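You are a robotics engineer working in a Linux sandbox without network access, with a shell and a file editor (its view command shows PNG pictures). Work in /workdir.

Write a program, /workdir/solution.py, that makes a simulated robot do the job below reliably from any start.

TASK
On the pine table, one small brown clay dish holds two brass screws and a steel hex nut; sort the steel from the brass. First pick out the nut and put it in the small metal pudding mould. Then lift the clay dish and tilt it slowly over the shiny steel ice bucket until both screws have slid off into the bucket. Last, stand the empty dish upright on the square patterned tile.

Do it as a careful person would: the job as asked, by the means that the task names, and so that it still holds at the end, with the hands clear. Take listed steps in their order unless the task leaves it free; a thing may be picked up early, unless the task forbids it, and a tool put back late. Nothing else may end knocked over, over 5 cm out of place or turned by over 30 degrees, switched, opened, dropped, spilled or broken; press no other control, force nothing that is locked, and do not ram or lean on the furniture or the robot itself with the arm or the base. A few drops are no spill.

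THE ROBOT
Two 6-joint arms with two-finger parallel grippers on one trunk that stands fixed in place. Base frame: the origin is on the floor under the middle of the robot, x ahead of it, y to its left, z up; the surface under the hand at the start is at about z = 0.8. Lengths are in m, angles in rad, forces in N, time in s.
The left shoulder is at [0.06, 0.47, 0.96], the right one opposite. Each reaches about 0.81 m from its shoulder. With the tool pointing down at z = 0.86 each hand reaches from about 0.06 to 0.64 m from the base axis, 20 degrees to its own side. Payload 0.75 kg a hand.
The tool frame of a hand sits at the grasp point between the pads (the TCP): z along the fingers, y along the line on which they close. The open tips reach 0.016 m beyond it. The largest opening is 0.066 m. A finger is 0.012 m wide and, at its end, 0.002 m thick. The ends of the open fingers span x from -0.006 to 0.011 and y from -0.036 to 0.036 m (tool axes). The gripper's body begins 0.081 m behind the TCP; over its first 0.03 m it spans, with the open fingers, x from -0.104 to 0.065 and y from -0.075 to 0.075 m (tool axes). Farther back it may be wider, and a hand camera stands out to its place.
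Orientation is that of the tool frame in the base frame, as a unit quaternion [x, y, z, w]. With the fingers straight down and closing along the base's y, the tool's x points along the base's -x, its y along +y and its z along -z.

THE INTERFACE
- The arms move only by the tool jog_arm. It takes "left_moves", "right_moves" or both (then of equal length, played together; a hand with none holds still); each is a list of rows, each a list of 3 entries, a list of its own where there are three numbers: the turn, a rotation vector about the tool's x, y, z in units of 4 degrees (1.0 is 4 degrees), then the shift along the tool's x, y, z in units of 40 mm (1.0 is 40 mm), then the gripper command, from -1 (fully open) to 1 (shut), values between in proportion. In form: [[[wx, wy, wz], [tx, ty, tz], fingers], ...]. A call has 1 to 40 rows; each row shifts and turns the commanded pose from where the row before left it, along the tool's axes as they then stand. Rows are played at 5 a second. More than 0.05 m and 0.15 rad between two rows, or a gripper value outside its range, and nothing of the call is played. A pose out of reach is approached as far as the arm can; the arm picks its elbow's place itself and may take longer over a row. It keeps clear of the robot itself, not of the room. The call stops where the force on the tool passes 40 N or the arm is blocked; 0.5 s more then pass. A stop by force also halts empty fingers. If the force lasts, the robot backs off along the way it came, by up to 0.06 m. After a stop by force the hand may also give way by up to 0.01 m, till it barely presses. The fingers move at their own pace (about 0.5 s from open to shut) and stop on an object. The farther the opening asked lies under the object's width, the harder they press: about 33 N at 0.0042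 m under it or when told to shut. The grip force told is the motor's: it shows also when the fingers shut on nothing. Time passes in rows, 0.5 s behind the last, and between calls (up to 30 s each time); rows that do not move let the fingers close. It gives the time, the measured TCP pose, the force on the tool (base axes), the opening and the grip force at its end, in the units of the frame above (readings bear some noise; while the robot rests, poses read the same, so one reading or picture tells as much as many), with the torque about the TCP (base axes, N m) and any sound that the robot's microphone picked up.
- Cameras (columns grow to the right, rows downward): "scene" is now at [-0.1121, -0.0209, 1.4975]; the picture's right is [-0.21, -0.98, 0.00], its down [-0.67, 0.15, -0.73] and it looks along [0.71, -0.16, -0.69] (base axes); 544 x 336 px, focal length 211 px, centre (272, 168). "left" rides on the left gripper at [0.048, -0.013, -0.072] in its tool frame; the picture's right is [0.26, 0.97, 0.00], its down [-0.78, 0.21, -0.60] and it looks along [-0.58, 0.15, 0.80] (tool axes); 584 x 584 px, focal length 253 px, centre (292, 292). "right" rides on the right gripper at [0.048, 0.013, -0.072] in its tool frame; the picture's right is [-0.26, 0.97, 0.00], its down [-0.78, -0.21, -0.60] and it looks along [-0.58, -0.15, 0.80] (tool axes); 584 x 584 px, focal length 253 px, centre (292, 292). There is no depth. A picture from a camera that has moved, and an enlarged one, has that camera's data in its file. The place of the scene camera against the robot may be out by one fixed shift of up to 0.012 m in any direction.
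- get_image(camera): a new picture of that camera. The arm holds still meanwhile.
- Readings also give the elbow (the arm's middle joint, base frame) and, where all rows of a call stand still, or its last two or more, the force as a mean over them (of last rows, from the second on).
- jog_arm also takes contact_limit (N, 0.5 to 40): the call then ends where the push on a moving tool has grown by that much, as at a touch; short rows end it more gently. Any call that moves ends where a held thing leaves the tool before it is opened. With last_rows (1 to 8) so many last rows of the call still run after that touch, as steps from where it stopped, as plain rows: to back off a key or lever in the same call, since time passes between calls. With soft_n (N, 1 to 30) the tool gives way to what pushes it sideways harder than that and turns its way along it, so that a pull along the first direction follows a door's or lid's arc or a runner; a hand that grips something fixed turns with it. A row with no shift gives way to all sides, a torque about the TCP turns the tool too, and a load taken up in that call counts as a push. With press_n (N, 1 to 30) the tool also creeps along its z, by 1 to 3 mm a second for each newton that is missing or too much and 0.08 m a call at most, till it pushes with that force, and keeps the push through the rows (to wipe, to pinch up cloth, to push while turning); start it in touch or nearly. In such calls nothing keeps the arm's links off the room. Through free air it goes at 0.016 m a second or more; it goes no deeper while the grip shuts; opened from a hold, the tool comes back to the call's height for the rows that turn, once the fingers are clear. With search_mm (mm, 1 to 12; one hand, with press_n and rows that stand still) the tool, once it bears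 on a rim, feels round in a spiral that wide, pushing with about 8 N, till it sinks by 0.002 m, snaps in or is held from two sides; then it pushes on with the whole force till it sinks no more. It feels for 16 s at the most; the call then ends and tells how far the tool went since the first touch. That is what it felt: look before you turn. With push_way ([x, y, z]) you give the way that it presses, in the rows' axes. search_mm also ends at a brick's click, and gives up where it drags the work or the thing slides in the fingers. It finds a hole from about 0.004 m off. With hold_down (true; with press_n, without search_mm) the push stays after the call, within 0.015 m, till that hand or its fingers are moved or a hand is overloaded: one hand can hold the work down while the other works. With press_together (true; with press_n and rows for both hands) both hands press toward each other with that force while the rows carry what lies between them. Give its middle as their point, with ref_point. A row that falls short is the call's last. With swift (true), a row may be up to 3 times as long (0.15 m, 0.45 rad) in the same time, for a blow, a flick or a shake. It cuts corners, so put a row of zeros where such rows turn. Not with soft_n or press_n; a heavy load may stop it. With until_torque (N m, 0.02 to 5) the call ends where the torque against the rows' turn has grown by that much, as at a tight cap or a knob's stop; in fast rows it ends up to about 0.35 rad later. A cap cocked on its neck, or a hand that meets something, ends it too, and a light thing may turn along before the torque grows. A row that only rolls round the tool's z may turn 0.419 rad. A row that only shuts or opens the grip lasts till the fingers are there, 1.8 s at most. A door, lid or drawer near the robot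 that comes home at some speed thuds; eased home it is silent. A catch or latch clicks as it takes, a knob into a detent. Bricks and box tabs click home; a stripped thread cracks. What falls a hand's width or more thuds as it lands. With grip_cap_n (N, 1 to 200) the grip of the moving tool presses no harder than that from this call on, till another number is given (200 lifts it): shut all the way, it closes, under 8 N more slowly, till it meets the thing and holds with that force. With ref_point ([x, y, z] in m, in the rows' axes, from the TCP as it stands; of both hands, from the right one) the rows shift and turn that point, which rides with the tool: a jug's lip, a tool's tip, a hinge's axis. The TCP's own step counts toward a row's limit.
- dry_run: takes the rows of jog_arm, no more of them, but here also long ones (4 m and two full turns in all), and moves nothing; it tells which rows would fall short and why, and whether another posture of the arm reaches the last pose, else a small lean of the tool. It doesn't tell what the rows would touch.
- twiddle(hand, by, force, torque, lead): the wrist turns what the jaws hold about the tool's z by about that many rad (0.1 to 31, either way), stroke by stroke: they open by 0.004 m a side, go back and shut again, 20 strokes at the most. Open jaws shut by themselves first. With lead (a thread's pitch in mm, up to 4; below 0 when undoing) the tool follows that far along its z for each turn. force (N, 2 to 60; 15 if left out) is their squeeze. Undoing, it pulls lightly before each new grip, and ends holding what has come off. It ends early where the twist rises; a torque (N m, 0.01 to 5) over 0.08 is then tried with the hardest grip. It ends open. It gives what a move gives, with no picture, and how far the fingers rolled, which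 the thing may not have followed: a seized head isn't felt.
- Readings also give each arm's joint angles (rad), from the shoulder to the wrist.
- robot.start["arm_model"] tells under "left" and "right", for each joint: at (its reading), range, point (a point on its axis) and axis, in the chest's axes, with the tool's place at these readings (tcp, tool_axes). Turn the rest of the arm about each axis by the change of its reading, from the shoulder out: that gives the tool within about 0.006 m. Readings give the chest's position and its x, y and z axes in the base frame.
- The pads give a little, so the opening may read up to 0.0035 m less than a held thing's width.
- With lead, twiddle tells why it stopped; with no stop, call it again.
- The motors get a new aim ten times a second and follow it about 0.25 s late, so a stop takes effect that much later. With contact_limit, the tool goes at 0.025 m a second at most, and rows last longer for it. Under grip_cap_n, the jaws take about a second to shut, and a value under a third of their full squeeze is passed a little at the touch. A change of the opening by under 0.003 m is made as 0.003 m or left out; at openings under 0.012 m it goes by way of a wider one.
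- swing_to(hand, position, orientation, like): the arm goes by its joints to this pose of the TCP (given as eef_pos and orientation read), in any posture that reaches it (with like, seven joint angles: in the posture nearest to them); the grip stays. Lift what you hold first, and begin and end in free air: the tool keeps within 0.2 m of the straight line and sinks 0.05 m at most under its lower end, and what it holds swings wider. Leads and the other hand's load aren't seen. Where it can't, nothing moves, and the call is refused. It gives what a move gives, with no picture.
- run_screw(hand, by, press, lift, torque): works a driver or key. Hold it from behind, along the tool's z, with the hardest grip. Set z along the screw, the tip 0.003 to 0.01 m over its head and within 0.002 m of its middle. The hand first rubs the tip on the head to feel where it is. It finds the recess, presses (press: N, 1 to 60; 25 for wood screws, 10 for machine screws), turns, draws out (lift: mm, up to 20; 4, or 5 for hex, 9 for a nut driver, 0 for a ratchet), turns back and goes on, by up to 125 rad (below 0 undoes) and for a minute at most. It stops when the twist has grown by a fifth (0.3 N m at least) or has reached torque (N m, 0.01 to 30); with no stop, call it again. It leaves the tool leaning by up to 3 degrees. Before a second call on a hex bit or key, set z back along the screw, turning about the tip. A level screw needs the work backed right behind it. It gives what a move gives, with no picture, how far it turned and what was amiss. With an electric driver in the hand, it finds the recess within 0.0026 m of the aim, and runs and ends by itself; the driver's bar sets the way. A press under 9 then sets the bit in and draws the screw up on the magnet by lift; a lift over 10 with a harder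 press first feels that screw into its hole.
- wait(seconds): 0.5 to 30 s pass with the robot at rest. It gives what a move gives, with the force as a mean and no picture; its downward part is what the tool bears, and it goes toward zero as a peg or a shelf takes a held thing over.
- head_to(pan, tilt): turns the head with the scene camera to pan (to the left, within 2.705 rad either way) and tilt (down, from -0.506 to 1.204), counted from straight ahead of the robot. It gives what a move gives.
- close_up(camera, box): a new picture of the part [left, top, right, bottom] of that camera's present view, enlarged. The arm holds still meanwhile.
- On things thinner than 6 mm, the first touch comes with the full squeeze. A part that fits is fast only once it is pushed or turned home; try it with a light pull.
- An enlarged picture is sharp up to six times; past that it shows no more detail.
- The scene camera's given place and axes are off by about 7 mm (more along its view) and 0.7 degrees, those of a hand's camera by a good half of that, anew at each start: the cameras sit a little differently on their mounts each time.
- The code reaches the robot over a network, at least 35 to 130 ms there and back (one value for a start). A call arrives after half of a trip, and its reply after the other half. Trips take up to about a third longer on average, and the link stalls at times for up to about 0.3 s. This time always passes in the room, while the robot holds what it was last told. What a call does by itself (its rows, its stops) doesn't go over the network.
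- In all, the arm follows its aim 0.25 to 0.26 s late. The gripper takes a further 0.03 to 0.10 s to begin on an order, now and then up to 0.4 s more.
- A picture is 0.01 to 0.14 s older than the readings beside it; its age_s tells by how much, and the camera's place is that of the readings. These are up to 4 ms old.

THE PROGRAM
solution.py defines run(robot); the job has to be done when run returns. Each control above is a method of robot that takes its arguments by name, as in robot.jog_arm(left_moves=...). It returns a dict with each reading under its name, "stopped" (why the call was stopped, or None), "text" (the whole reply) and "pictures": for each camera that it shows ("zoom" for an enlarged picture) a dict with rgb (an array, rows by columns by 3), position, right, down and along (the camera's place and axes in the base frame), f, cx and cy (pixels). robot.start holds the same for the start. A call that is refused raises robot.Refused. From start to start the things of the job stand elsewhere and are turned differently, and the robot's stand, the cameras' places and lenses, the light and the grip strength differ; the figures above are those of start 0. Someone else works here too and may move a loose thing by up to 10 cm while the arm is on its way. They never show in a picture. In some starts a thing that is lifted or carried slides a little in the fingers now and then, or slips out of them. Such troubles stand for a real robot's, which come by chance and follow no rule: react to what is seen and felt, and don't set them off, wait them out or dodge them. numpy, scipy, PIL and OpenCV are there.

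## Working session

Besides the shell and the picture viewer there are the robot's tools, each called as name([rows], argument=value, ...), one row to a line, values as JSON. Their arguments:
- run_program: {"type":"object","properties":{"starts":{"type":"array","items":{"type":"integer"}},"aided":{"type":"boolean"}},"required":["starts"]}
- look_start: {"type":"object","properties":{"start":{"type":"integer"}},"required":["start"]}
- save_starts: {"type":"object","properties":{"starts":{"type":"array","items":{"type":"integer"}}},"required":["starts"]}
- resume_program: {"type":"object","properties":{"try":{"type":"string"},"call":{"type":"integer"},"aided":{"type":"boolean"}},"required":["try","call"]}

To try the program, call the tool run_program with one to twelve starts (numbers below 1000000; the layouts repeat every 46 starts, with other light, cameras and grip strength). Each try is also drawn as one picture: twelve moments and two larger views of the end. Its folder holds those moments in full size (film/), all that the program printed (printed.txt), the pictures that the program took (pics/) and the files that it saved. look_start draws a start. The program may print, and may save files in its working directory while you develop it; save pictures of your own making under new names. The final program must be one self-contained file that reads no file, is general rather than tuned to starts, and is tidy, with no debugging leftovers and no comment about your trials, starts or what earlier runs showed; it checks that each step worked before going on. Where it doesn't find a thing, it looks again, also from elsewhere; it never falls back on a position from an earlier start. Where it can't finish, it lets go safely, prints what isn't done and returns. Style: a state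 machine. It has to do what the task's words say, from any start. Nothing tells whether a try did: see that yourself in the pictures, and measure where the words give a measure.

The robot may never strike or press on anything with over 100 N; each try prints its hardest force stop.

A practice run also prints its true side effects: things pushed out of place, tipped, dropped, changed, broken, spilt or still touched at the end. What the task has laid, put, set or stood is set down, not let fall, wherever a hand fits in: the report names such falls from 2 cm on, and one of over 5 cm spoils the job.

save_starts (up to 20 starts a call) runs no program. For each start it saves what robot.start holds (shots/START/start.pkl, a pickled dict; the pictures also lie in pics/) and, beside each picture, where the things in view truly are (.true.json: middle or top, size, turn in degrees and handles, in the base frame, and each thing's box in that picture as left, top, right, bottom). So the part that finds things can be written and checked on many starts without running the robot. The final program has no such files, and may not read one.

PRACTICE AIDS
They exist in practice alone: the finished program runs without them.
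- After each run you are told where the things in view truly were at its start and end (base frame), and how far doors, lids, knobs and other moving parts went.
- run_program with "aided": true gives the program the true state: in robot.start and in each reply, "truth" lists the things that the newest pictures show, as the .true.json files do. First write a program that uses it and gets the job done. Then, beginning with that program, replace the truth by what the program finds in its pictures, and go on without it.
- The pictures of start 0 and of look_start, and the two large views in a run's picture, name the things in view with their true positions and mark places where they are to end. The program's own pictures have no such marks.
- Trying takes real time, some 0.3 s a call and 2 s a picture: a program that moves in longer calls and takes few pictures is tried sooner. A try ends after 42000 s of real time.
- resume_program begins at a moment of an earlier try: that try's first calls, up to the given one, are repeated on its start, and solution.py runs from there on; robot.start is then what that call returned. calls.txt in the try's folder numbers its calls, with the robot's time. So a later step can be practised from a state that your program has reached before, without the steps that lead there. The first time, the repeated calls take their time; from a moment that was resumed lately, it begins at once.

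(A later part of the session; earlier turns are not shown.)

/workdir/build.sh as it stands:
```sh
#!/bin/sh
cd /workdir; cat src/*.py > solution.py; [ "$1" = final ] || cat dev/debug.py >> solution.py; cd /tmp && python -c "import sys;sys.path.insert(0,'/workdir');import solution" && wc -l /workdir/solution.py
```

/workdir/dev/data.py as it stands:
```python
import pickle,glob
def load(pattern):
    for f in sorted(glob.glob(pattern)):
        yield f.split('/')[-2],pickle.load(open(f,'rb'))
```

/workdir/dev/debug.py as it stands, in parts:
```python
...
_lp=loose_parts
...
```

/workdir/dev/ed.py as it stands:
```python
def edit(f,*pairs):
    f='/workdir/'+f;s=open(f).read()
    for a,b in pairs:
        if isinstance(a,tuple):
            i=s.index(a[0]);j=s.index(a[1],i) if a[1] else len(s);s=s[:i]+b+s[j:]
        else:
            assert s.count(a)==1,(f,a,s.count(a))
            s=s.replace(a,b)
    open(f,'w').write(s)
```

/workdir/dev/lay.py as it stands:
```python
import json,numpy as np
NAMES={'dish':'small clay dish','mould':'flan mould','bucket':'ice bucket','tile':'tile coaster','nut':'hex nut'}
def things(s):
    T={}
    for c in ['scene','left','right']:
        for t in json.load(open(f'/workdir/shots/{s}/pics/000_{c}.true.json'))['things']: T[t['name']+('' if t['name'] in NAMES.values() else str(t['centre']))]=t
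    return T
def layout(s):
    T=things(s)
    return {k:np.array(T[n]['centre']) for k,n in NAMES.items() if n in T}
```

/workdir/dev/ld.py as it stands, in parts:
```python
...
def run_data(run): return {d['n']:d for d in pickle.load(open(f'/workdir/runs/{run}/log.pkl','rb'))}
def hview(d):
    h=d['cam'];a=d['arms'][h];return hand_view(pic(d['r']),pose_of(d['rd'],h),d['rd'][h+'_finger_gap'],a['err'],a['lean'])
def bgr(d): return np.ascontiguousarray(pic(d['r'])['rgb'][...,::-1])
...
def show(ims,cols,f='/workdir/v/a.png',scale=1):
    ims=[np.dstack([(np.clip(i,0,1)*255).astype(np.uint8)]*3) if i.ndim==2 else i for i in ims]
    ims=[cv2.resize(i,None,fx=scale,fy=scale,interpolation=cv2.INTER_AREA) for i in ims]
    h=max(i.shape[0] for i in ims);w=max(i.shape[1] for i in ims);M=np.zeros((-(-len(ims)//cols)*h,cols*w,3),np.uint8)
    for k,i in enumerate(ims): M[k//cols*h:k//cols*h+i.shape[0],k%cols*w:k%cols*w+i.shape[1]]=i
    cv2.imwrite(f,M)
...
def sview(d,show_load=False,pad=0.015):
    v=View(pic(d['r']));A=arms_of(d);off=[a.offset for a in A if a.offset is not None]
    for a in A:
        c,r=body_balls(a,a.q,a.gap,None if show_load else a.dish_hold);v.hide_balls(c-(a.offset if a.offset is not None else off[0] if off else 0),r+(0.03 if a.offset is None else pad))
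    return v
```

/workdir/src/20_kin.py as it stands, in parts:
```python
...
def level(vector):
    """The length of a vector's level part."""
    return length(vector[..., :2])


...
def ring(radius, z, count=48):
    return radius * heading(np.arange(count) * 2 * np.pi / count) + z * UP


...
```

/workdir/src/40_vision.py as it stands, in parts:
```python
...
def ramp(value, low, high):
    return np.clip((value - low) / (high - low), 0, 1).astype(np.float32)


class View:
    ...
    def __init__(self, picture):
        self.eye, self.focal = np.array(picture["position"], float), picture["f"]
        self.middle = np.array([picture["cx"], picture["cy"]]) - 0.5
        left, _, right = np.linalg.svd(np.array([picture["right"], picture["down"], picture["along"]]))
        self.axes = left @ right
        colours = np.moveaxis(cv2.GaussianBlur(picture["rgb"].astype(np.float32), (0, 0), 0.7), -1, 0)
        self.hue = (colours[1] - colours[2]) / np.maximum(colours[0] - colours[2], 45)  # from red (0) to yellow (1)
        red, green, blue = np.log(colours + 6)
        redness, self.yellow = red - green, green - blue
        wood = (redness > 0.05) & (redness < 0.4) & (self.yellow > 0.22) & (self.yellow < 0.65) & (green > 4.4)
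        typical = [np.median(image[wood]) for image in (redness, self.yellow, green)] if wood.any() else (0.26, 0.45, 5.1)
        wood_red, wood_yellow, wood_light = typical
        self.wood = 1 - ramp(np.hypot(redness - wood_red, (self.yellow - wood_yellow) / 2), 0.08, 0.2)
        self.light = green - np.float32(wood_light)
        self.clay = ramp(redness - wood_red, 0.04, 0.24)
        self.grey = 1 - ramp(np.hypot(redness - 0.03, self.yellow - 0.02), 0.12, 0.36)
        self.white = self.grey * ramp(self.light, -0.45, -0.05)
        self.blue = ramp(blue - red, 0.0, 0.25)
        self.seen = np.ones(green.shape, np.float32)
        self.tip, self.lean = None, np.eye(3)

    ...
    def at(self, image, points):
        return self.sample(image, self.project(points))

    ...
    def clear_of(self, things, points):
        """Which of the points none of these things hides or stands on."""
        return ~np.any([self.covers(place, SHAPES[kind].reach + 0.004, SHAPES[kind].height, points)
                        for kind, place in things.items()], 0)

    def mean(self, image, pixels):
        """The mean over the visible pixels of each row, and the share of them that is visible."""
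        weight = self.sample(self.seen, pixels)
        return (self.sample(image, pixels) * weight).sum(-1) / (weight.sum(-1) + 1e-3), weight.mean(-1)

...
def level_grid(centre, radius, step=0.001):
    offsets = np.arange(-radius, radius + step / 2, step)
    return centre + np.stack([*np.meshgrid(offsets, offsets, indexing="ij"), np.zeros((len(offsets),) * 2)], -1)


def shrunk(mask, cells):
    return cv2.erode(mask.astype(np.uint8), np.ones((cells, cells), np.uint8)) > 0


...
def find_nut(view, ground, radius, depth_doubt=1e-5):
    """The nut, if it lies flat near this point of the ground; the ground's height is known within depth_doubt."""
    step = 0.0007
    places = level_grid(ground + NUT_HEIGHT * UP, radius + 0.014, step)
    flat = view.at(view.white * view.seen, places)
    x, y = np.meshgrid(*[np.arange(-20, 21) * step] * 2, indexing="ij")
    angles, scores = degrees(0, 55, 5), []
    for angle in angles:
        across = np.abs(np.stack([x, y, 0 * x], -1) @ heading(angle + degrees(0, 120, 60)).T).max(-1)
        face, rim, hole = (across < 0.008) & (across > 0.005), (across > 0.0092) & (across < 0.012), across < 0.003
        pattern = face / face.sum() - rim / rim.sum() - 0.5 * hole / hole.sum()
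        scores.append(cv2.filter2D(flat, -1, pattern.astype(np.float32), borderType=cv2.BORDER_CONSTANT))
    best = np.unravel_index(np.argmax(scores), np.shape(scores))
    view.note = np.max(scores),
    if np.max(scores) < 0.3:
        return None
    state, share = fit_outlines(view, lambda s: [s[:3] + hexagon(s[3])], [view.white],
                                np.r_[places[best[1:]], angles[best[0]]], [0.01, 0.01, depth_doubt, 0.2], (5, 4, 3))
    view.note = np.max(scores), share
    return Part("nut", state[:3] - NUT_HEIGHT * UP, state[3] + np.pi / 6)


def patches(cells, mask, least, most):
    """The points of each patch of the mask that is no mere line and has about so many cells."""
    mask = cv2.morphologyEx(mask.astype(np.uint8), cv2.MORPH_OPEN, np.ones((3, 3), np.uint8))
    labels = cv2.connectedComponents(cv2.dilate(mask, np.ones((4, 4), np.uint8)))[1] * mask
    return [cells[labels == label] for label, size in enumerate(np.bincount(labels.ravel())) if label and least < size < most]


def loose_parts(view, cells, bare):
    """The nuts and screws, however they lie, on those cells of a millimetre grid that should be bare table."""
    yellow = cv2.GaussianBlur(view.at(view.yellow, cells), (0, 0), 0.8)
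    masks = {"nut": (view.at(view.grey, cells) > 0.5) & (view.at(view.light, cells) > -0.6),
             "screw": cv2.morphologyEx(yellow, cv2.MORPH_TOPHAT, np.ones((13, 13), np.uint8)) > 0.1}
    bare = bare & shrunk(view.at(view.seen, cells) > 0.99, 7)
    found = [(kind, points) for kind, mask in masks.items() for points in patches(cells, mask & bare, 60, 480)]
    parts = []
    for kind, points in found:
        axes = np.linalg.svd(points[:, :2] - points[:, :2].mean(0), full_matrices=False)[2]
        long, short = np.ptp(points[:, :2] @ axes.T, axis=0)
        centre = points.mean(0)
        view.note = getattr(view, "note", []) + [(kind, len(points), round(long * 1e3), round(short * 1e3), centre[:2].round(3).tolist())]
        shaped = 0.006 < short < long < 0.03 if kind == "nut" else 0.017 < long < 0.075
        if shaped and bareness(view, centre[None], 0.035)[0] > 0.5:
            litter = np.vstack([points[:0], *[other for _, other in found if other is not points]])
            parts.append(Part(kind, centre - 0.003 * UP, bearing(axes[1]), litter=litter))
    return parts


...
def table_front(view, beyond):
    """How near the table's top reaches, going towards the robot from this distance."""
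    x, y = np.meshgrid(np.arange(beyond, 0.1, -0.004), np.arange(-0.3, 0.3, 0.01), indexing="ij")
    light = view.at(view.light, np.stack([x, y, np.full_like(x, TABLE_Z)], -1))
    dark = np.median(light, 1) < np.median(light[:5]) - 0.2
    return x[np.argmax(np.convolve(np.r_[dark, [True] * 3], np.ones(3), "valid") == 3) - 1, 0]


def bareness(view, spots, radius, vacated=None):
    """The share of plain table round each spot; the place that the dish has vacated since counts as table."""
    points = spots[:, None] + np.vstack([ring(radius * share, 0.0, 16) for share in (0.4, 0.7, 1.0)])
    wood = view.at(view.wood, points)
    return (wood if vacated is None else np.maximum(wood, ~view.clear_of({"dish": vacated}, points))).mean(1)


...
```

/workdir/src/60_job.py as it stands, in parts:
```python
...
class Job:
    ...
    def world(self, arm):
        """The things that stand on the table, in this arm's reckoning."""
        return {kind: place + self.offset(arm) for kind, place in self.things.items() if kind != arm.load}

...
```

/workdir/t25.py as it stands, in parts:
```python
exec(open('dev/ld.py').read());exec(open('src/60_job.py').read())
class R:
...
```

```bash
        """Views through the cameras of the empty hands, from one standpoint after another, each with its offset."""
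        views = []
        for arm in [arm for arm in self.arms if not arm.load]:
            for pose in lookouts(arm):
                self.travel(arm, pose)
                views.append((self.hand_view(arm), self.offset(arm)))
            self.step_aside(arm)
        return views

    def calibrate(self, arm):
        """Finds the fingers in their own camera, against one piece of table or another."""
        for yaw in (0.0, 0.6, -0.6):
            self.travel(arm, park_pose(arm, yaw))
            picture = self.link.call("get_image", camera=arm.side)["pictures"][arm.side]
            arm.camera_error = camera_error(View(picture), arm.read_pose, arm.gap)
            if arm.camera_error is not None:
                return
        arm.camera_error = np.zeros(3)

    def look_for(self, kind, centre, radius):
        """An enlarged scene view, and where it shows a thing within this radius (or None)."""
        frame = [centre + ring(radius + SHAPES[kind].reach, z, 8) for z in (0, SHAPES[kind].height)]
        view = self.scene_view(np.vstack(frame), show_load=kind == "dish")
        return view, locate(view, kind, places_round(centre, radius, 0.004))

    def search(self, kind, guesses):
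        """Takes a closer look at each of these places till it finds the thing."""
        for guess in guesses:
            view, place = self.look_for(kind, guess, 0.04)
            if place is not None:
                stayed = kind in self.things and length(place - self.things[kind]) < 0.004
                self.portraits[kind] = [view] + (self.portraits[kind][1:] if stayed else [])
                self.things[kind] = place
                return True
        return False

    def find_things(self):
        """Finds all that stands on the table; what the scene camera misses, the hands' cameras look for."""
        x, y = combinations(np.arange(0.27, 0.76, 0.006), np.arange(-0.58, 0.58, 0.006))
        places = np.stack([x, y, np.full_like(x, TABLE_Z)], -1)
        if self.overview is None:
            self.link.call("head_to", **HEAD)
            self.scene_view()
        self.wide = self.scene_view(np.vstack([places, places + 0.1 * UP]))
        missing = [kind for kind in without(SHAPES, self.arm.load)
                   if not self.search(kind, likeliest(self.wide, kind, places))]
        if self.arm.load != "dish" and "dish" not in missing and "tile" in self.things:
            if level(self.things["dish"] - self.things["tile"]) < 0.09:
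                top = on_tile(self.things)[2] + 0.02
                self.things["dish"] = self.wide.crossing(self.things["dish"] + 0.02 * UP, top) - 0.02 * UP
                missing = [kind for kind in missing if kind != "tile"]
        views = self.look_around() if missing else []
        for kind in missing:
            seen = [(locate(view, kind, places + offset), offset) for view, offset in views]
            guesses = [place - offset for place, offset in seen if place is not None]
            if not guesses:
                raise Setback(f"the {kind} is not to be found")
            if not self.search(kind, guesses):
                self.things[kind] = np.median(guesses, 0)
                self.portraits[kind] = [self.look_for(kind, self.things[kind], 0.04)[0]]
        if self.first_wide is None:
            self.first_wide, self.first_things = self.wide, dict(self.things)

    def front(self):
        """How near to the robot a thing may stand on the table."""
        return table_front(self.wide, min(place[0] for place in self.things.values())) + 0.02

    def find_strays(self):
        """The nut and the screws that lie loose on the table, the nut first."""
        parts, front, first = [], self.front() - 0.01, self.first_wide
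        for y in np.arange(-0.48, 0.5, 0.24):
            cells = level_grid(np.array([front + 0.2, y, TABLE_Z + 0.003]), 0.2)[:, 50:-50]
            view = self.scene_view(cells[::100, ::100].reshape(-1, 3))
            table = (first.at(first.wood, cells) > 0.5) | ~first.clear_of(self.first_things, cells)
            parts += loose_parts(view, cells, shrunk(table, 15) & view.clear_of(self.things, cells))
        parts = [part for part in parts if all(length(part.place - place) > 0.02 for place in self.phantoms)]
        return sorted(parts, key=lambda part: part.kind)

    def confirm(self, *kinds):
        """Makes sure that these things are still where they were."""
        for kind in kinds:
            known = self.things[kind]
            view, place = self.look_for(kind, known, 0.125)
            shift = np.nan if place is None else level(place - known)
            if shift < 0.012:
                continue
            alike = max(resemblance(view, earlier, kind, known) for earlier in self.portraits[kind])
            self.portraits[kind][1:] = [view]
            if shift > 0.035 or alike < 0.3:
                raise Setback(f"the {kind} is not where it was")

    def sight(self, kind, radius):
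        """Finds a thing with the hand's camera and learns the arm's errors from it.  Returns the straightened view."""
        arm = self.arm
        view, expected = self.hand_view(arm), self.world(arm)[kind]
        place = align(view, kind, expected, radius)
        if place is None:
            raise Setback(f"the {arm.side} camera does not find the {kind}")
        if length(place - expected) > (0.05 if arm.offset is None else 0.025):
            self.things[kind] = at_height(place - self.offset(arm), self.things[kind][2])
        arm.lean, arm.offset = view.lean, place - self.things[kind]
        return view

    def sight_part(self, part, close):
        """The part as the hand's camera finds it, from close by or from a stand-off."""
        arm = self.arm
        if part.in_dish:
            view = self.sight("dish", 0.012 if close else 0.11)
            dish = self.world(arm)["dish"]
            floor = dish + DISH_FLOOR * UP
            seen = find_nut(view, at_height(part.place, floor[2]), 0.012) if close else find_nut(view, floor, 0.04)
            seen = seen and replace(seen, in_dish=True, litter=find_brass(view, dish))
        else:
            view, radius = self.hand_view(arm), 0.02 if close else 0.05
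            seen = part.kind == "nut" and find_nut(view, part.place, radius, 0.008 if close else 1e-5)
            cells = level_grid(part.place + 0.003 * UP, radius + 0.03)
            near = [each for each in loose_parts(view, cells, view.clear_of(self.world(arm), cells)) if each.kind == part.kind]
            seen = seen or min(near, key=lambda each: length(each.place - part.place), default=None)
            if not seen and not close:
                self.phantoms.append(self.part.place)
        if not seen:
            raise Setback(f"the {arm.side} camera does not find the {part.kind}")
        return seen

    def sight_load(self):
        """Learns from the scene camera's view of the held dish by how much the arm is off in this posture."""
        arm = self.arm
        reckoned = held_place(arm.hold, arm.pose)
        place = self.look_for("dish", reckoned - arm.offset, 0.035)[1]
        if place is not None:
            arm.offset = reckoned - place

    def check_hold(self):
        """Measures how the dish now sits in the fingers, and looks whether there is brass in it."""
        arm = self.arm
        view = self.hand_view(arm)
        view.straighten(swing(UP, arm.pose[1] @ arm.hold[1][2]))
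        place = align(view, "dish", held_place(arm.hold, (view.tip, view.lean.T @ arm.read_pose[1])), 0.012)
        if place is not None:
            arm.hold = facing(view.tip - place, view.lean.T @ arm.read_pose[1])
            self.note_brass(find_brass(view, place))

    def note_brass(self, brass):
        if len(brass) and self.pours < MOST_POURS:
            self.poured = False

    # ------------------------------------------------------------ moving

    def travel(self, arm, pose, within=None):
        arm.follow(route(arm, pose, self.world(arm)))
        if within:
            arm.settle(pose, within)

    def step_aside(self, arm):
        """Takes an arm out of the scene camera's way; with a load it stays low and over the table."""
        if arm.load:
            self.travel(arm, arm.pose_at(np.r_[np.sign(SHOULDER[arm.side][1]) * 0.3, raised(arm, arm.q, 0.97)[1:]]))
        elif length(arm.pose[0] - park_pose(arm)[0]) > 0.05:
            self.travel(arm, park_pose(arm))

    def approach(self, target, axes):
        """Goes to where the hand's camera sees the target, and looks whether anything has moved meanwhile."""
        arm = self.arm
        self.travel(arm, stand_off(arm, target, axes, self.world(arm)))
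        self.confirm(*self.world(arm))

    def hover(self, kind, above, axes, within):
        """Brings the hand to a point counted from a thing's place, steering by its camera.  Returns the last view."""
        for _ in range(3):
            tip = self.world(self.arm)[kind] + above
            self.travel(self.arm, (tip, axes), within)
            view = self.sight(kind, 0.03)
            if length(self.world(self.arm)[kind] + above - tip) < 0.008:
                break
        return view

    def set_down(self, place, pose):
        """Brings the load to a place, lowers it till the ground bears it, lets go and draws the hand clear."""
        arm = self.arm
        from_place = pose[0] - place - self.offset(arm)
        self.travel(arm, within_reach(arm, lifted(pose, 0.04)))
        self.confirm(*self.world(arm))
        if arm.load == "dish":
            self.sight_load()
        pose = place + self.offset(arm) + from_place, pose[1]
        arm.glide(lifted(pose, 0.012), 0.005)
        arm.settle(lifted(pose, 0.012), 0.003)
        arm.touch_down(pose)
        self.release(0.02 if arm.load == "dish" else NUT_GAP)

    def release(self, gap):
        arm = self.arm
        arm.load = arm.hold = None
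        arm.set_gap(gap)
        tip, axes = arm.pose
        arm.glide(within_reach(arm, (tip + 0.03 * UP - 0.025 * axes[:, 2], axes)), 0.006)

    # ------------------------------------------------------------ weighing a hand-over

    def ways_on(self):
        """For each arm its holds on the cargo, and what it costs to reach the goal with each."""
        return {arm: goal_costs(arm, self.goal, without(self.world(arm), self.cargo)) for arm in self.arms}

    def spot_costs(self, arm, holds, spots):
        """For each spot and hold, how awkward it is for the arm to have the cargo stand there."""
        things = without(self.world(arm), self.cargo)
        return np.array([stand_costs(arm, holds, spot + self.offset(arm), things)[0].min(-1) for spot in spots])

    def bare_spots(self):
        """Spots of the table that have room for the cargo, and how cramped each is."""
        radius = SHAPES["dish"].reach if self.cargo == "dish" else 0.02
        spots, cramped = free_spots(without(self.things, self.cargo), radius, self.front())
        return spots, np.where(bareness(self.wide, spots, radius + 0.01, self.things["dish"]) > 0.7, cramped, np.inf)

    def relay_spots(self, ways):
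        """Bare spots, each with the cost of taking the cargo up there and bringing it to its goal."""
        spots, cramped = self.bare_spots()
        taking = np.full(len(spots), np.inf)
        for arm, (holds, costs) in ways.items():
            best = np.argsort(costs)[:min(np.isfinite(costs).sum(), 9)]
            if len(best):
                costs = self.spot_costs(arm, (holds[0][best], holds[1][best]), spots) + costs[best]
                taking = np.minimum(taking, costs.min(1))
        return spots, HAND_OVER_COST * (1 + self.hand_overs) + cramped + taking

    def laying(self, spots, costs):
        """The best way to set the load down on one of these spots."""
        arm = self.arm
        costs = costs + self.spot_costs(arm, arm.hold, spots) + level(spots - arm.pose[0])
        spot = spots[np.argmin(costs)]
        choice = best_pose(arm, *stand_costs(arm, arm.hold, spot + self.offset(arm), self.world(arm)))
        return replace(choice, cost=costs.min(), details=spot)

    # ------------------------------------------------------------ states

    def survey(self):
        """With both arms out of the way, finds everything and decides what is left to do."""
        for arm in self.arms:
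            if arm.camera_error is None:
                self.calibrate(arm)
            self.step_aside(arm)
        self.find_things()
        if self.arm.load:
            return self.choose_way
        dish = self.things["dish"]
        view = self.scene_view(dish + ring(0.11, 0.015))
        self.litter = find_brass(view, dish) - dish
        self.note_brass(self.litter)
        nut = find_nut(view, dish + DISH_FLOOR * UP, 0.04)
        self.part = nut and replace(nut, in_dish=True, litter=dish + self.litter)
        if not nut and (self.pours or self.setbacks or not self.nut_sorted):
            self.part = next(iter(self.find_strays()), None)
        if self.cargo == "nut":
            self.nut_sorted = False
        elif not self.nut_sorted:
            return self.seek_nut
        if self.part:
            return self.choose_pinch
        self.dish_stood = self.poured and stands_on_tile(view, self.first_wide, self.things)
        return None if self.dish_stood else self.choose_dish_grip

    def seek_nut(self):
        """The scene camera does not show the nut: the hands look into dish and mould, and over the table."""
        for vessel in ("dish", "mould"):
            plan = cheapest(drop_in(arm, vessel, self.world(arm)) for arm in self.arms)
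            if not np.isfinite(plan.cost):
                continue
            self.arm = arm = plan.arm
            self.approach(plan.pose[0], plan.pose[1])
            self.sight(vessel, 0.11)
            view = self.hover(vessel, 0.085 * UP - 0.04 * plan.pose[1][:, 0], plan.pose[1], 0.005)
            place = self.world(arm)[vessel]
            nut = vessel == "dish" and find_nut(view, place + DISH_FLOOR * UP, 0.04)
            self.step_aside(arm)
            if nut:
                self.part = replace(nut, in_dish=True, litter=find_brass(view, place)).shifted(-arm.offset)
                return self.choose_pinch
            if vessel == "mould" and holds_nut(view, place):
                self.nut_sorted = True
                return self.survey
        for view, offset in self.look_around():
            nut = find_nut(view, at_height(view.tip, TABLE_Z) + [0.08, 0, offset[2]], 0.2)
            if nut:
                self.part = nut.shifted(-offset)
                return self.choose_pinch
        raise Setback("the nut is not to be found")

    def choose_pinch(self):
        drops = [drop_in(arm, self.goal, self.world(arm)).cost for arm in self.arms]
        grips = [pinch(arm, self.part.shifted(self.offset(arm)), self.world(arm)) for arm in self.arms]
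        self.plan = cheapest(replace(grip, cost=grip.cost + min(drop, min(drops) + HAND_OVER_COST + 1))
                             for grip, drop in zip(grips, drops))
        if not np.isfinite(self.plan.cost):
            raise Setback(f"the {self.cargo} or the {self.goal} is out of reach")
        self.arm = self.plan.arm
        return self.pick_part

    def pick_part(self):
        arm, plan = self.arm, self.plan
        arm.set_gap(NUT_GAP)
        for _ in range(2):
            self.approach(self.part.place + self.offset(arm), plan.pose[1])
            part = self.sight_part(self.part.shifted(self.offset(arm)), close=False)
            plan = pinch(arm, part, self.world(arm), arm.pose[1], self.failed_grips)
            if not np.isfinite(plan.cost):
                raise Setback(f"there is no grip on the {part.kind}")
            if length(turn_of(plan.pose[1] @ arm.pose[1].T)) < 0.45:
                break
        pose = plan.pose
        self.travel(arm, lifted(pose, 0.035))
        for _ in range(3):
            arm.glide(lifted(pose, 0.018))
            arm.settle(lifted(pose, 0.018), 0.002)
            shift = self.sight_part(part, close=True).place - part.place
            part, pose = part.shifted(shift), (pose[0] + shift, pose[1])
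            if length(shift) < 0.005:
                break
        arm.glide(lifted(pose, 0.011), 0.004)
        arm.settle(lifted(pose, 0.011), 0.001)
        if part.in_dish:
            arm.glide(lifted(pose, -0.003), 0.003, learn=False)
        else:
            arm.touch_down(pose)
        arm.set_gap(0)
        least, most = HELD_GAPS[part.kind]
        if not (0.0125 if part.in_dish else least) < arm.gap < most:
            self.failed_grips.append(pose[1])
            self.release(NUT_GAP)
            raise Setback(f"the fingers did not close on the {part.kind} alone")
        arm.load, arm.hold = part.kind, (pose[0] - part.place, arm.pose[1])
        arm.glide(within_reach(arm, lifted(arm.pose, 0.05)), 0.006)
        return self.choose_way

    def choose_way(self):
        """With the load in hand: on to its goal, or down on the table to be taken up anew."""
        arm, things = self.arm, self.world(self.arm)
        if arm.load == "dish":
            self.check_hold()
        if self.goal == "bucket":
            self.plan, state = pour(arm, arm.hold, things), self.pour_screws
            self.plan.cost += 2 * HAND_OVER_COST * (arm.hold[0][2] > SHALLOW_HOLD)
        elif self.goal == "tile":
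            self.plan = best_pose(arm, *stand_costs(arm, arm.hold, on_tile(things), without(things, "tile")))
            state = self.stand_dish
        else:
            self.plan, state = drop_in(arm, self.goal, things), self.put_part
        if self.plan.cost > HAND_OVER_COST + 1:
            relay = self.laying(*self.relay_spots(self.ways_on()))
            if self.plan.cost >= relay.cost + 1:
                self.plan, state = relay, self.hand_over
        return state

    def hand_over(self):
        if not np.isfinite(self.plan.cost):
            raise Setback(f"neither the {self.goal} nor a place to set the {self.cargo} down is in reach")
        self.set_down(self.plan.details, self.plan.pose)
        self.hand_overs += 1
        return self.survey

    def put_part(self):
        """Lays the nut in the mould, or a stray screw back in the dish."""
        arm, vessel = self.arm, self.goal
        self.approach(self.world(arm)[vessel] + 0.015 * UP, self.plan.pose[1])
        self.sight(vessel, 0.11)
        plan = drop_in(arm, vessel, self.world(arm))
        if not np.isfinite(plan.cost):
            return self.choose_way
        target, axes = plan.pose[0] - self.world(arm)[vessel], plan.pose[1]
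        self.hover(vessel, at_height(target, 0.064), axes, 0.002)
        pose = self.world(arm)[vessel] + target, axes
        arm.glide(lifted(pose, 0.03), 0.006)
        arm.settle(lifted(pose, 0.03), 0.002)
        arm.glide(pose, 0.005, learn=False)
        if arm.pose[0][2] > pose[0][2] + 0.01:
            raise Setback(f"the hand does not get into the {vessel}")
        arm.load = arm.hold = None
        arm.set_gap(arm.gap + 0.007)
        arm.glide(within_reach(arm, lifted(pose, 0.075)), 0.006)
        self.hand_overs = 0
        if vessel == "mould":
            self.nut_sorted = holds_nut(self.sight("mould", 0.03), self.world(arm)["mould"])
        else:
            self.poured = False
        return self.survey

    def choose_dish_grip(self):
        ways = self.ways_on()
        spots, costs = self.relay_spots(ways)
        best = np.argsort(costs)[:40]
        for arm, (holds, direct) in ways.items():
            relayed = (self.spot_costs(arm, holds, spots[best]) + costs[best, None]).min(0)
            self.onward[arm] = np.minimum(direct, rim_holds(arm)[1] + relayed)
        self.plan = cheapest(rim_grip(arm, self.world(arm), self.litter, self.onward[arm]) for arm in self.arms)
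        if not np.isfinite(self.plan.cost):
            raise Setback(f"the dish or the {self.goal} is out of reach")
        self.arm = self.plan.arm
        return self.pick_dish

    def pick_dish(self):
        arm, plan = self.arm, self.plan
        arm.set_gap(RIM_GAP)
        self.approach(0.6 * self.world(arm)["dish"] + 0.4 * plan.pose[0], plan.pose[1])
        view = self.sight("dish", 0.11)
        dish = self.world(arm)["dish"]
        litter = np.vstack([self.litter, find_brass(view, dish) - dish])
        plan = rim_grip(arm, self.world(arm), litter, self.onward[arm], arm.pose[1])
        if not np.isfinite(plan.cost):
            raise Setback("there is no grip on the dish")
        target, axes = plan.pose[0] - dish, plan.pose[1]
        wall = UP + np.tan(WALL_LEAN) * heading(bearing(target))
        self.hover("dish", target + 0.042 * wall, axes, 0.003)
        pose = self.world(arm)["dish"] + target + 0.014 * wall, axes
        arm.glide(pose, 0.006)
        arm.settle(pose, 0.002)
        self.sight("dish", 0.012)
        pose = self.world(arm)["dish"] + target, axes
        arm.glide(pose, 0.004, learn=False)
        if arm.pose[0][2] > pose[0][2] + 0.002:
            arm.settle(pose, 0.002)
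        if arm.pose[0][2] > pose[0][2] + 0.006:
            raise Setback("the fingers do not get down beside the dish's wall")
        arm.set_gap(0)
        if not HELD_GAPS["dish"][0] < arm.gap < HELD_GAPS["dish"][1]:
            self.release(RIM_GAP)
            raise Setback("the fingers did not close on the dish's wall alone")
        arm.load, arm.hold = "dish", facing(arm.pose[0] - self.world(arm)["dish"], arm.pose[1])
        arm.glide(within_reach(arm, lifted(arm.pose, 0.035)), 0.005)
        return self.choose_way

    def pour_screws(self):
        arm, plan = self.arm, self.plan

        def tip(first, last, step):
            poses = pour_poses(arm, arm.hold, self.world(arm)["bucket"], *plan.details, degrees(first, last, step))
            arm.follow(arm.joints(poses)[0])

        self.travel(arm, plan.pose, 0.005)
        self.confirm("bucket")
        tip(0, 55, 2.5)
        try:
            self.confirm("bucket")
        except Setback:
            tip(55, 0, -5)
            raise
        self.pours, self.hand_overs = self.pours + 1, 0
        tip(55, 120, 2.5)
        self.poured = True
        arm.play([], rests=8)
        tip(120, 0, -5)
        self.check_hold()
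        if self.poured:
            return self.choose_way
        self.plan = self.laying(*self.relay_spots(self.ways_on()))
        return self.hand_over

    def stand_dish(self):
        self.set_down(on_tile(self.things), self.plan.pose)
        return self.survey

    def recover(self):
        """After a setback: lets go of what is not held soundly, draws the hand clear and looks again."""
        arm = self.arm
        if arm.load and arm.gap < HELD_GAPS[arm.load][0]:
            self.release(0.02)
        arm.glide(arm.pose_at(raised(arm, arm.q, 0.965)), 0.015)
        return self.survey

    def give_up(self):
        """Sets down what is held, draws the hands clear and tells what is left undone."""
        for _ in range(3):
            try:
                self.recover()
                if self.arm.load:
                    self.survey()
                    plan = self.laying(*self.bare_spots())
                    self.set_down(plan.details, plan.pose)
                self.step_aside(self.arm)
                break
            except Setback as setback:
                self.setbacks.append(str(setback))
        steps = {"the nut is not in the mould": self.nut_sorted, "the screws are not in the bucket": self.poured,
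                 "the dish is not on the tile": self.dish_stood, f"the {self.arm.load} is still held": not self.arm.load}
        print("Not done:", "; ".join(text for text, done in steps.items() if not done))
        print("Setbacks:", "; ".join(self.setbacks))


def run(robot):
    Job(robot).run()
E
cat > e.py <<'E'
exec(open('dev/ed.py').read())
edit('src/40_vision.py',
('''def locate(view''','''def likeliest(view, kind, places):
    """The three places, well apart, at which a thing of this kind seems most likely to stand."""
    scores = score(view, kind, places)
    for _ in range(3):
        place = places[np.argmax(scores)]
        yield place
        scores[length(places - place) < 0.06] = -1


def locate(view'''),
(('def floor_contrast(','def stands_on_tile'),'''def holds_nut(view, mould):
    """Whether the mould's floor has a spot far darker than the rest, as a nut's hole and shadow make it."""
    cells, in_sight = floor_in_sight(view, "mould", mould)
    light = view.at(view.light, cells[shrunk(in_sight, 7)])
    view.note = len(light), np.percentile(light, 70) - np.percentile(light, 2) if len(light) > 100 else 0
    return len(light) > 100 and np.percentile(light, 70) - np.percentile(light, 2) > 0.3


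'''))
edit('src/50_plan.py',
('stand_costs(arm, rim_holds(arm)[0], things["dish"], without(things, "dish"), litter)','stand_costs(arm, rim_holds(arm)[0], things["dish"], without(things, "dish"), things["dish"] + litter)'))
edit('dev/debug.py',
("'choose_nut_grip','pick_nut',","'seek_nut','choose_pinch','pick_part',"),("'put_nut_in_mould'","'put_part'"),
("lambda j,r,arm,kind,*a:P('  sight#%d'%j.link.n,kind,'off',_mm(arm.offset),'lean',_deg(arm.lean)[:2],np.round(r.note,2))","lambda j,r,kind,*a:P('  sight#%d'%j.link.n,kind,'off',_mm(j.arm.offset),'lean',_deg(j.arm.lean)[:2],np.round(r.note,2))"),
("_fw('floor_contrast',lambda r,*a:'%.2f'%r)","_fw('holds_nut',lambda r,v,m:'%s %d %.2f'%(r,*v.note))"),
("lambda r,v,g,rad:'%s %s'%(None if r is None else (_mm(r[0]-g)[:2],round(np.degrees(r[1]))),np.round(v.note,2)))",
 "lambda r,v,g,*a:'%s %s'%(None if r is None else (_mm(r.place-g),round(np.degrees(r.across))),np.round(v.note,2)))\n_lp=loose_parts\ndef loose_parts(v,c,b):\n    v.note=[];r=_lp(v,c,b)\n    if v.note: P('    loose#%d'%_J['j'].link.n,v.note,'->',[(p.kind,p.place[:2].round(3).tolist()) for p in r])\n    return r"),
("_fw('table_front',lambda r,*a:'%.3f'%r)\n",""),
("'unseen' if r is None else 'brass %d'%len(r),","'poured',j.poured,"),
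("_fw('resemblance'","_fw('find_brass',lambda r,*a:'%d'%len(r) if len(r) and _J['j'].pours else None)\n_fw('resemblance'"))
E
python e.py; ./build.sh; cat > t30.py <<'E'
exec(open('dev/ld.py').read())
for run in ['017_start5','017_start10','017_start21','017_start42']:
    D=run_data(run);first=[d for d in D.values() if d['cam']=='scene'][1];fv=sview(first);ft=[d for d in D.values() if len(d['things'])==4][0]['things']
    print(run,[(x['name'][:5],x['centre'][:2]) for d in D.values() if d['state']=='tiles' for x in d['r']['truth'] if x['name'] in('hex nut','brass screw')][-3:])
    front=table_front(fv,min(p[0] for p in ft.values()))+0.01
    for n,y in zip([n for n,d in D.items() if d['state']=='tiles'],(-0.4,-0.13,0.13,0.4)):
        d=D[n];v=sview(d);t0=time.time();cells=level_grid(np.array([front+0.2,y,0.803]),0.2)[:,50:-50]
        table=(fv.at(fv.wood,cells)>0.5)|~fv.clear_of(ft,cells);v.note=[]
        r=loose_parts(v,cells,shrunk(table,15)&v.clear_of(d['things'],cells));print('  ',n,v.note,len(r),'%.1fs'%(time.time()-t0))
    for n in [n for n,d in D.items() if d['state']=='hand']:
        d=D[n];v=hview(d);o=d['arms'][d['cam']]['offset'];cells=level_grid(at_height(v.tip,0.803),0.15);v.note=[]
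        r=loose_parts(v,cells,v.clear_of({k:p+o for k,p in d['things'].items()},cells));print('  hand',n,v.note,len(r))
        r=find_nut(v,at_height(v.tip,0.8),0.2);print('     nut',r and r.place,v.note)
E
python t30.py
```

```text
1673 /workdir/solution.py
017_start5 [('hex n', [0.502, 0.191]), ('brass', [0.497, 0.174]), ('brass', [0.497, 0.212])]
   49 [('screw', 189, 46, 6, [0.599, -0.426])] 1 0.9s
   50 [] 0 0.8s
   51 [('nut', 279, 25, 17, [0.508, 0.197]), ('screw', 286, 40, 11, [0.491, 0.181]), ('screw', 233, 35, 13, [0.497, 0.217]), ('screw', 67, 10, 7, [0.507, 0.196])] 3 0.8s
   52 [] 0 0.8s
  hand 55 [('nut', 197, 20, 16, [0.505, 0.193]), ('screw', 226, 37, 9, [0.494, 0.176]), ('screw', 157, 30, 6, [0.498, 0.215])] 3
     nut [0.504 0.19  0.8  ] (np.float32(0.50532573), np.float64(0.6666666666666666))
  hand 57 [('nut', 206, 20, 16, [0.505, 0.194]), ('screw', 221, 38, 9, [0.494, 0.177]), ('screw', 164, 30, 7, [0.498, 0.216])] 3
     nut [0.504 0.191 0.8  ] (np.float32(0.5367567), np.float64(0.7083333333333334))
017_start10 [('hex n', [0.243, -0.006]), ('brass', [0.43, 0.084]), ('brass', [0.379, 0.14])]
   54 [('screw', 274, 59, 8, [0.603, -0.375])] 1 0.8s
   55 [] 0 0.8s
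   56 [('screw', 219, 38, 7, [0.375, 0.139]), ('screw', 255, 38, 10, [0.426, 0.085])] 2 0.8s
   57 [] 0 0.8s
  hand 60 [('screw', 184, 36, 6, [0.38, 0.151]), ('screw', 286, 44, 11, [0.421, 0.315]), ('screw', 188, 37, 7, [0.425, 0.092])] 2
     nut None (np.float32(0.29229265),)
  hand 62 [('screw', 62, 13, 5, [0.42, 0.307]), ('screw', 116, 24, 6, [0.43, 0.089])] 1
     nut None (np.float32(0.24910365),)
017_start21 [('hex n', [0.433, 0.112]), ('brass', [0.497, 0.114]), ('brass', [0.376, 0.073])]
   56 [] 0 0.8s
   57 [] 0 0.8s
   58 [('nut', 193, 21, 13, [0.445, 0.132]), ('screw', 225, 39, 9, [0.382, 0.093])] 2 0.8s
   59 [] 0 0.8s
  hand 62 [('nut', 441, 68, 17, [0.409, 0.178]), ('nut', 318, 21, 21, [0.435, 0.109])] 1
     nut [0.434 0.11  0.8  ] (np.float32(0.8354864), np.float64(0.8333333333333334))
  hand 64 [('nut', 325, 45, 10, [0.405, 0.186]), ('nut', 280, 20, 21, [0.435, 0.11]), ('screw', 113, 16, 9, [0.422, 0.105])] 0
     nut [0.435 0.109 0.8  ] (np.float32(0.93544286), np.float64(1.0))
017_start42 [('hex n', [0.555, 0.066]), ('brass', [0.544, 0.11]), ('brass', [0.509, 0.172])]
   49 [] 0 0.8s
   50 [] 0 0.8s
   51 [('nut', 87, 16, 7, [0.568, 0.054]), ('screw', 219, 35, 8, [0.52, 0.17])] 2 0.8s
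   52 [] 0 0.8s
  hand 55 [('nut', 157, 27, 22, [0.338, 0.218]), ('nut', 89, 19, 6, [0.345, 0.265]), ('screw', 169, 34, 6, [0.508, 0.18])] 3
     nut [0.555 0.071 0.8  ] (np.float32(0.60192484), np.float64(0.875))
  hand 57 [('screw', 202, 36, 7, [0.51, 0.178])] 1
     nut [0.558 0.069 0.8  ] (np.float32(0.65487427), np.float64(0.9166666666666666))
```

```bash
cd /workdir && cat > e.py <<'E'
exec(open('dev/ed.py').read())
edit('src/40_vision.py',
('if np.max(scores) < 0.3:','if np.max(scores) < 0.38:'),
('''def loose_parts(''','''def brassiness(view, cells):
    """By how much each cell of a millimetre grid is part of a narrow streak that is yellower than its ground."""
    yellow = cv2.GaussianBlur(view.at(view.yellow, cells), (0, 0), 0.8)
    return cv2.morphologyEx(yellow, cv2.MORPH_TOPHAT, np.ones((13, 13), np.uint8))


def was_table(view, things, cells):
    """Which cells of a millimetre grid were plain table in this view, or hidden by one of the things."""
    streaks = shrunk(brassiness(view, cells) > 0.06, 3)
    return shrunk(((view.at(view.wood, cells) > 0.5) & ~streaks) | ~view.clear_of(things, cells), 15)


def loose_parts('''),
('''    yellow = cv2.GaussianBlur(view.at(view.yellow, cells), (0, 0), 0.8)
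    masks =''','''    masks ='''),
('"screw": cv2.morphologyEx(yellow, cv2.MORPH_TOPHAT, np.ones((13, 13), np.uint8)) > 0.1}','"screw": brassiness(view, cells) > 0.1}'))
edit('src/60_job.py',
('''        parts, front, first = [], self.front() - 0.01, self.first_wide
''','''        parts, front = [], self.front() - 0.01
'''),
('''            table = (first.at(first.wood, cells) > 0.5) | ~first.clear_of(self.first_things, cells)
            parts += loose_parts(view, cells, shrunk(table, 15) & view.clear_of(self.things, cells))
''','''            bare = was_table(self.first_wide, self.first_things, cells) & view.clear_of(self.things, cells)
            parts += loose_parts(view, cells, bare)
'''))
E
python e.py; cat > t31.py <<'E'
exec(open('dev/ld.py').read())
ims=[]
for run in ['017_start5','017_start10','016_start23','016_start0']:
    D=run_data(run);first=[d for d in D.values() if d['cam']=='scene'][1];fv=sview(first);ft=[d for d in D.values() if len(d['things'])==4][0]['things']
    front=table_front(fv,min(p[0] for p in ft.values()))+0.01
    cells=level_grid(np.array([front+0.2,0,0.803]),0.6)[400:800][::-1,::-1]
    rgb=np.dstack([fv.at(bgr(first)[...,i].astype(np.float32),cells) for i in range(3)])
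    m=was_table(fv,ft,cells);ims.append((rgb*(0.35+0.65*m[...,None])).astype(np.uint8))
show(ims,2,scale=0.55)
E
python t31.py
```

```text
(no output)
```

View /workdir/v/a.png

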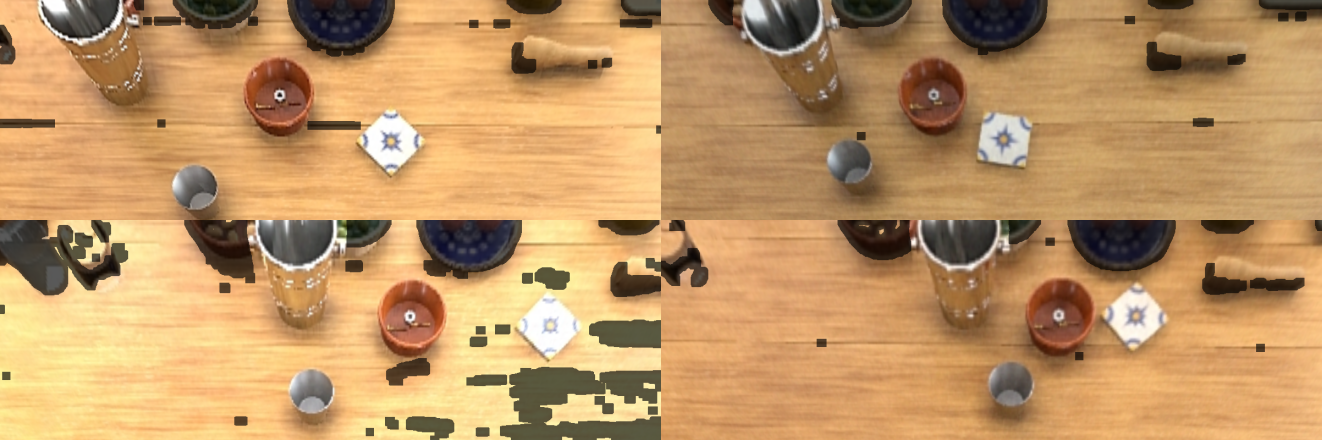

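```bash
cd /workdir && cat > t32.py <<'E'
exec(open('dev/ld.py').read())
for run in ['017_start5','017_start10','017_start21','017_start42']:
    D=run_data(run)
    for n,d in D.items():
        if d['state'] not in('tiles','hand'): continue
        v=sview(d) if d['cam']=='scene' else hview(d);o=d['arms']['left']['offset']*(d['cam']!='scene')
        cells=level_grid(np.array([0.5,0,0.803]),0.55)[330:770];B=brassiness(v,cells);L=v.at(v.light,cells)
        ok=v.clear_of({k:p+o for k,p in d['things'].items()},cells)&shrunk(v.at(v.seen,cells)>.99,7)
        S=[np.array(x['centre']) for x in d['r']['truth'] if x['name']=='brass screw']
        for p in patches(cells,(B>0.1)&ok,60,480):
            c=p.mean(0)
            if bareness(v,c[None],0.035)[0]<0.5: continue
            ij=((p-cells[0,0])[:,:2]*1000).round().astype(int);b=B[ij[:,0],ij[:,1]]
            print(run[9:],n,d['cam'][0],'TRUE ' if any(level(c-s)<0.025 for s in S) else 'false',c[:2].round(2),len(p),'p90 %.2f'%np.percentile(b,90),'ring light %.2f'%np.percentile(v.at(v.light,c+ring(0.026,0)),15))
E
python t32.py
```

```text
5 49 s false [ 0.6  -0.43] 241 p90 0.14 ring light -0.97
5 50 s false [ 0.6  -0.42] 191 p90 0.15 ring light -0.64
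5 50 s false [ 0.63 -0.05] 194 p90 0.22 ring light -1.10
5 50 s false [ 0.69 -0.37] 95 p90 0.67 ring light -0.49
5 51 s TRUE  [0.49 0.18] 283 p90 0.47 ring light -0.43
5 51 s TRUE  [0.5  0.22] 230 p90 0.61 ring light -0.30
5 51 s TRUE  [0.51 0.2 ] 69 p90 0.57 ring light -0.53
5 51 s false [ 0.63 -0.05] 210 p90 0.24 ring light -1.02
5 52 s TRUE  [0.49 0.18] 270 p90 0.54 ring light -0.18
5 52 s TRUE  [0.5  0.22] 228 p90 0.64 ring light -0.32
5 52 s TRUE  [0.51 0.2 ] 70 p90 0.60 ring light -0.55
5 53 s TRUE  [0.49 0.18] 310 p90 0.59 ring light -0.36
5 53 s TRUE  [0.5  0.21] 308 p90 0.67 ring light -0.24
5 53 s false [0.67 0.21] 135 p90 0.83 ring light -0.89
5 55 l TRUE  [0.49 0.18] 222 p90 0.42 ring light -0.24
5 55 l TRUE  [0.5  0.22] 159 p90 0.41 ring light -0.20
5 55 l false [ 0.62 -0.02] 216 p90 0.32 ring light -0.93
5 55 l false [0.66 0.19] 153 p90 0.17 ring light -0.58
5 57 l TRUE  [0.49 0.18] 225 p90 0.48 ring light -0.21
5 57 l TRUE  [0.5  0.22] 162 p90 0.41 ring light -0.19
10 54 s false [ 0.6  -0.31] 194 p90 0.17 ring light -0.68
10 54 s false [ 0.6  -0.37] 262 p90 0.16 ring light -0.87
10 54 s false [ 0.69 -0.52] 136 p90 0.37 ring light -0.71
10 55 s TRUE  [0.43 0.08] 249 p90 0.45 ring light -0.11
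10 55 s false [ 0.59 -0.31] 225 p90 0.17 ring light -0.69
10 55 s false [ 0.6  -0.38] 246 p90 0.16 ring light -0.91
10 55 s false [ 0.65 -0.07] 293 p90 0.30 ring light -1.21
10 56 s TRUE  [0.38 0.14] 216 p90 0.54 ring light -0.06
10 56 s TRUE  [0.43 0.08] 256 p90 0.43 ring light -0.10
10 56 s false [0.63 0.02] 408 p90 0.30 ring light -1.19
10 56 s false [ 0.64 -0.06] 235 p90 0.27 ring light -1.13
10 60 l TRUE  [0.38 0.15] 182 p90 0.51 ring light 0.00
10 60 l TRUE  [0.42 0.09] 193 p90 0.47 ring light -0.04
10 60 l false [ 0.61 -0.01] 361 p90 0.35 ring light -0.68
10 60 l false [0.68 0.24] 103 p90 0.15 ring light -0.60
10 62 l TRUE  [0.43 0.09] 117 p90 0.71 ring light -0.02
10 62 l false [ 0.61 -0.03] 97 p90 0.28 ring light -1.34
21 57 s TRUE  [0.38 0.09] 138 p90 0.43 ring light -0.07
21 57 s false [ 0.6  -0.41] 75 p90 0.14 ring light -0.85
21 58 s TRUE  [0.38 0.09] 224 p90 0.43 ring light -0.11
21 58 s false [ 0.65 -0.06] 327 p90 0.26 ring light -1.03
21 58 s false [0.64 0.02] 369 p90 0.31 ring light -1.09
21 58 s false [0.69 0.18] 286 p90 0.44 ring light -0.71
21 62 l false [ 0.62 -0.05] 327 p90 0.47 ring light -0.86
21 62 l false [ 0.65 -0.14] 338 p90 0.33 ring light -1.07
21 62 l false [0.67 0.15] 192 p90 0.18 ring light -0.57
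21 64 l false [0.43 0.11] 150 p90 0.29 ring light -0.25
21 64 l false [ 0.62 -0.09] 290 p90 0.33 ring light -1.28
42 50 s false [ 0.64 -0.38] 61 p90 0.13 ring light -0.96
42 50 s false [0.69 0.03] 214 p90 0.28 ring light -0.96
42 51 s TRUE  [0.52 0.17] 217 p90 0.47 ring light -0.38
42 51 s false [0.69 0.03] 217 p90 0.30 ring light -0.84
42 52 s TRUE  [0.52 0.18] 80 p90 0.42 ring light -0.11
42 53 s TRUE  [0.52 0.17] 244 p90 0.53 ring light -0.36
42 55 l TRUE  [0.51 0.18] 169 p90 0.22 ring light -0.32
42 57 l TRUE  [0.51 0.18] 202 p90 0.26 ring light -0.33
```

```bash
cd /workdir && cat > e.py <<'E'
exec(open('dev/ed.py').read())
edit('src/40_vision.py',
('''        self.wood = 1 - ramp(np.hypot(redness - wood_red, (self.yellow - wood_yellow) / 2), 0.08, 0.2)
''','''        off_red = np.where(colours[0] > 245, np.maximum(redness - wood_red, 0), redness - wood_red)  # glare clips red
        self.wood = 1 - ramp(np.hypot(off_red, (self.yellow - wood_yellow) / 2), 0.08, 0.2)
'''),
(('def patches(','    parts = []\n'),'''def patches(cells, image, edge, core):
    """The points of each small patch, no mere line, in which the image passes one level and partly a higher one."""
    mask = cv2.morphologyEx((image > edge).astype(np.uint8), cv2.MORPH_OPEN, np.ones((3, 3), np.uint8))
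    labels = cv2.connectedComponents(cv2.dilate(mask, np.ones((4, 4), np.uint8)))[1] * mask
    sizes, cores = (np.bincount(labels.ravel(), weights.ravel()) for weights in (mask, mask * (image > core)))
    return [cells[labels == label] for label in np.flatnonzero((sizes > 60) & (sizes < 480) & (cores > 0.1 * sizes))]


def loose_parts(view, cells, bare, least_brass):
    """The nuts and screws, however they lie, on those cells of a millimetre grid that should be bare table."""
    bare = bare & shrunk(view.at(view.seen, cells) > 0.99, 7)
    steel = view.at(view.grey * (view.light > -0.6), cells)
    yellow = cv2.GaussianBlur(view.at(view.yellow, cells), (0, 0), 0.8)
    brass = cv2.morphologyEx(yellow, cv2.MORPH_TOPHAT, np.ones((13, 13), np.uint8))
    found = [("nut", points) for points in patches(cells, steel * bare, 0.5, 0.8)]
    found += [("screw", points) for points in patches(cells, brass * bare, 0.1, least_brass)]
'''))
edit('src/60_job.py',
('''            bare = was_table(self.first_wide, self.first_things, cells) & view.clear_of(self.things, cells)
            parts += loose_parts(view, cells, bare)
''','''            table = (first.at(first.wood, cells) > 0.5) | ~first.clear_of(self.first_things, cells)
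            parts += loose_parts(view, cells, shrunk(table, 15) & view.clear_of(self.things, cells), 0.28)
'''),
('''        parts, front = [], self.front() - 0.01
''','''        parts, front, first = [], self.front() - 0.01, self.first_wide
'''),
('''            near = [each for each in loose_parts(view, cells, view.clear_of(self.world(arm), cells)) if each.kind == part.kind]
''','''            near = loose_parts(view, cells, view.clear_of(self.world(arm), cells), 0.18)
            near = [each for each in near if each.kind == part.kind]
'''))
edit('dev/debug.py',("def loose_parts(v,c,b):\n    v.note=[];r=_lp(v,c,b)","def loose_parts(v,c,b,l):\n    v.note=[];r=_lp(v,c,b,l)"))
E
python e.py; ./build.sh; sed -i 's/cells));print/cells),0.28 if d["cam"]=="scene" else 0.18);print/' t30.py; python t30.py | grep -v "\[\] 0\|hand\|  nut" | cut -c1-150
```

```text
1677 /workdir/solution.py
017_start5 [('hex n', [0.502, 0.191]), ('brass', [0.497, 0.174]), ('brass', [0.497, 0.212])]
   51 [('nut', 277, 25, 17, [0.508, 0.197]), ('screw', 286, 40, 11, [0.491, 0.181]), ('screw', 233, 35, 13, [0.497, 0.217]), ('screw', 67, 10, 7, [0.5
017_start10 [('hex n', [0.243, -0.006]), ('brass', [0.43, 0.084]), ('brass', [0.379, 0.14])]
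   56 [('screw', 219, 38, 7, [0.375, 0.139]), ('screw', 255, 38, 10, [0.426, 0.085])] 2 0.8s
017_start21 [('hex n', [0.433, 0.112]), ('brass', [0.497, 0.114]), ('brass', [0.376, 0.073])]
   58 [('nut', 190, 21, 13, [0.445, 0.132]), ('screw', 225, 39, 9, [0.382, 0.093])] 2 0.7s
017_start42 [('hex n', [0.555, 0.066]), ('brass', [0.544, 0.11]), ('brass', [0.509, 0.172])]
   51 [('nut', 88, 16, 7, [0.568, 0.054]), ('screw', 219, 35, 8, [0.52, 0.17])] 2 0.6s
```

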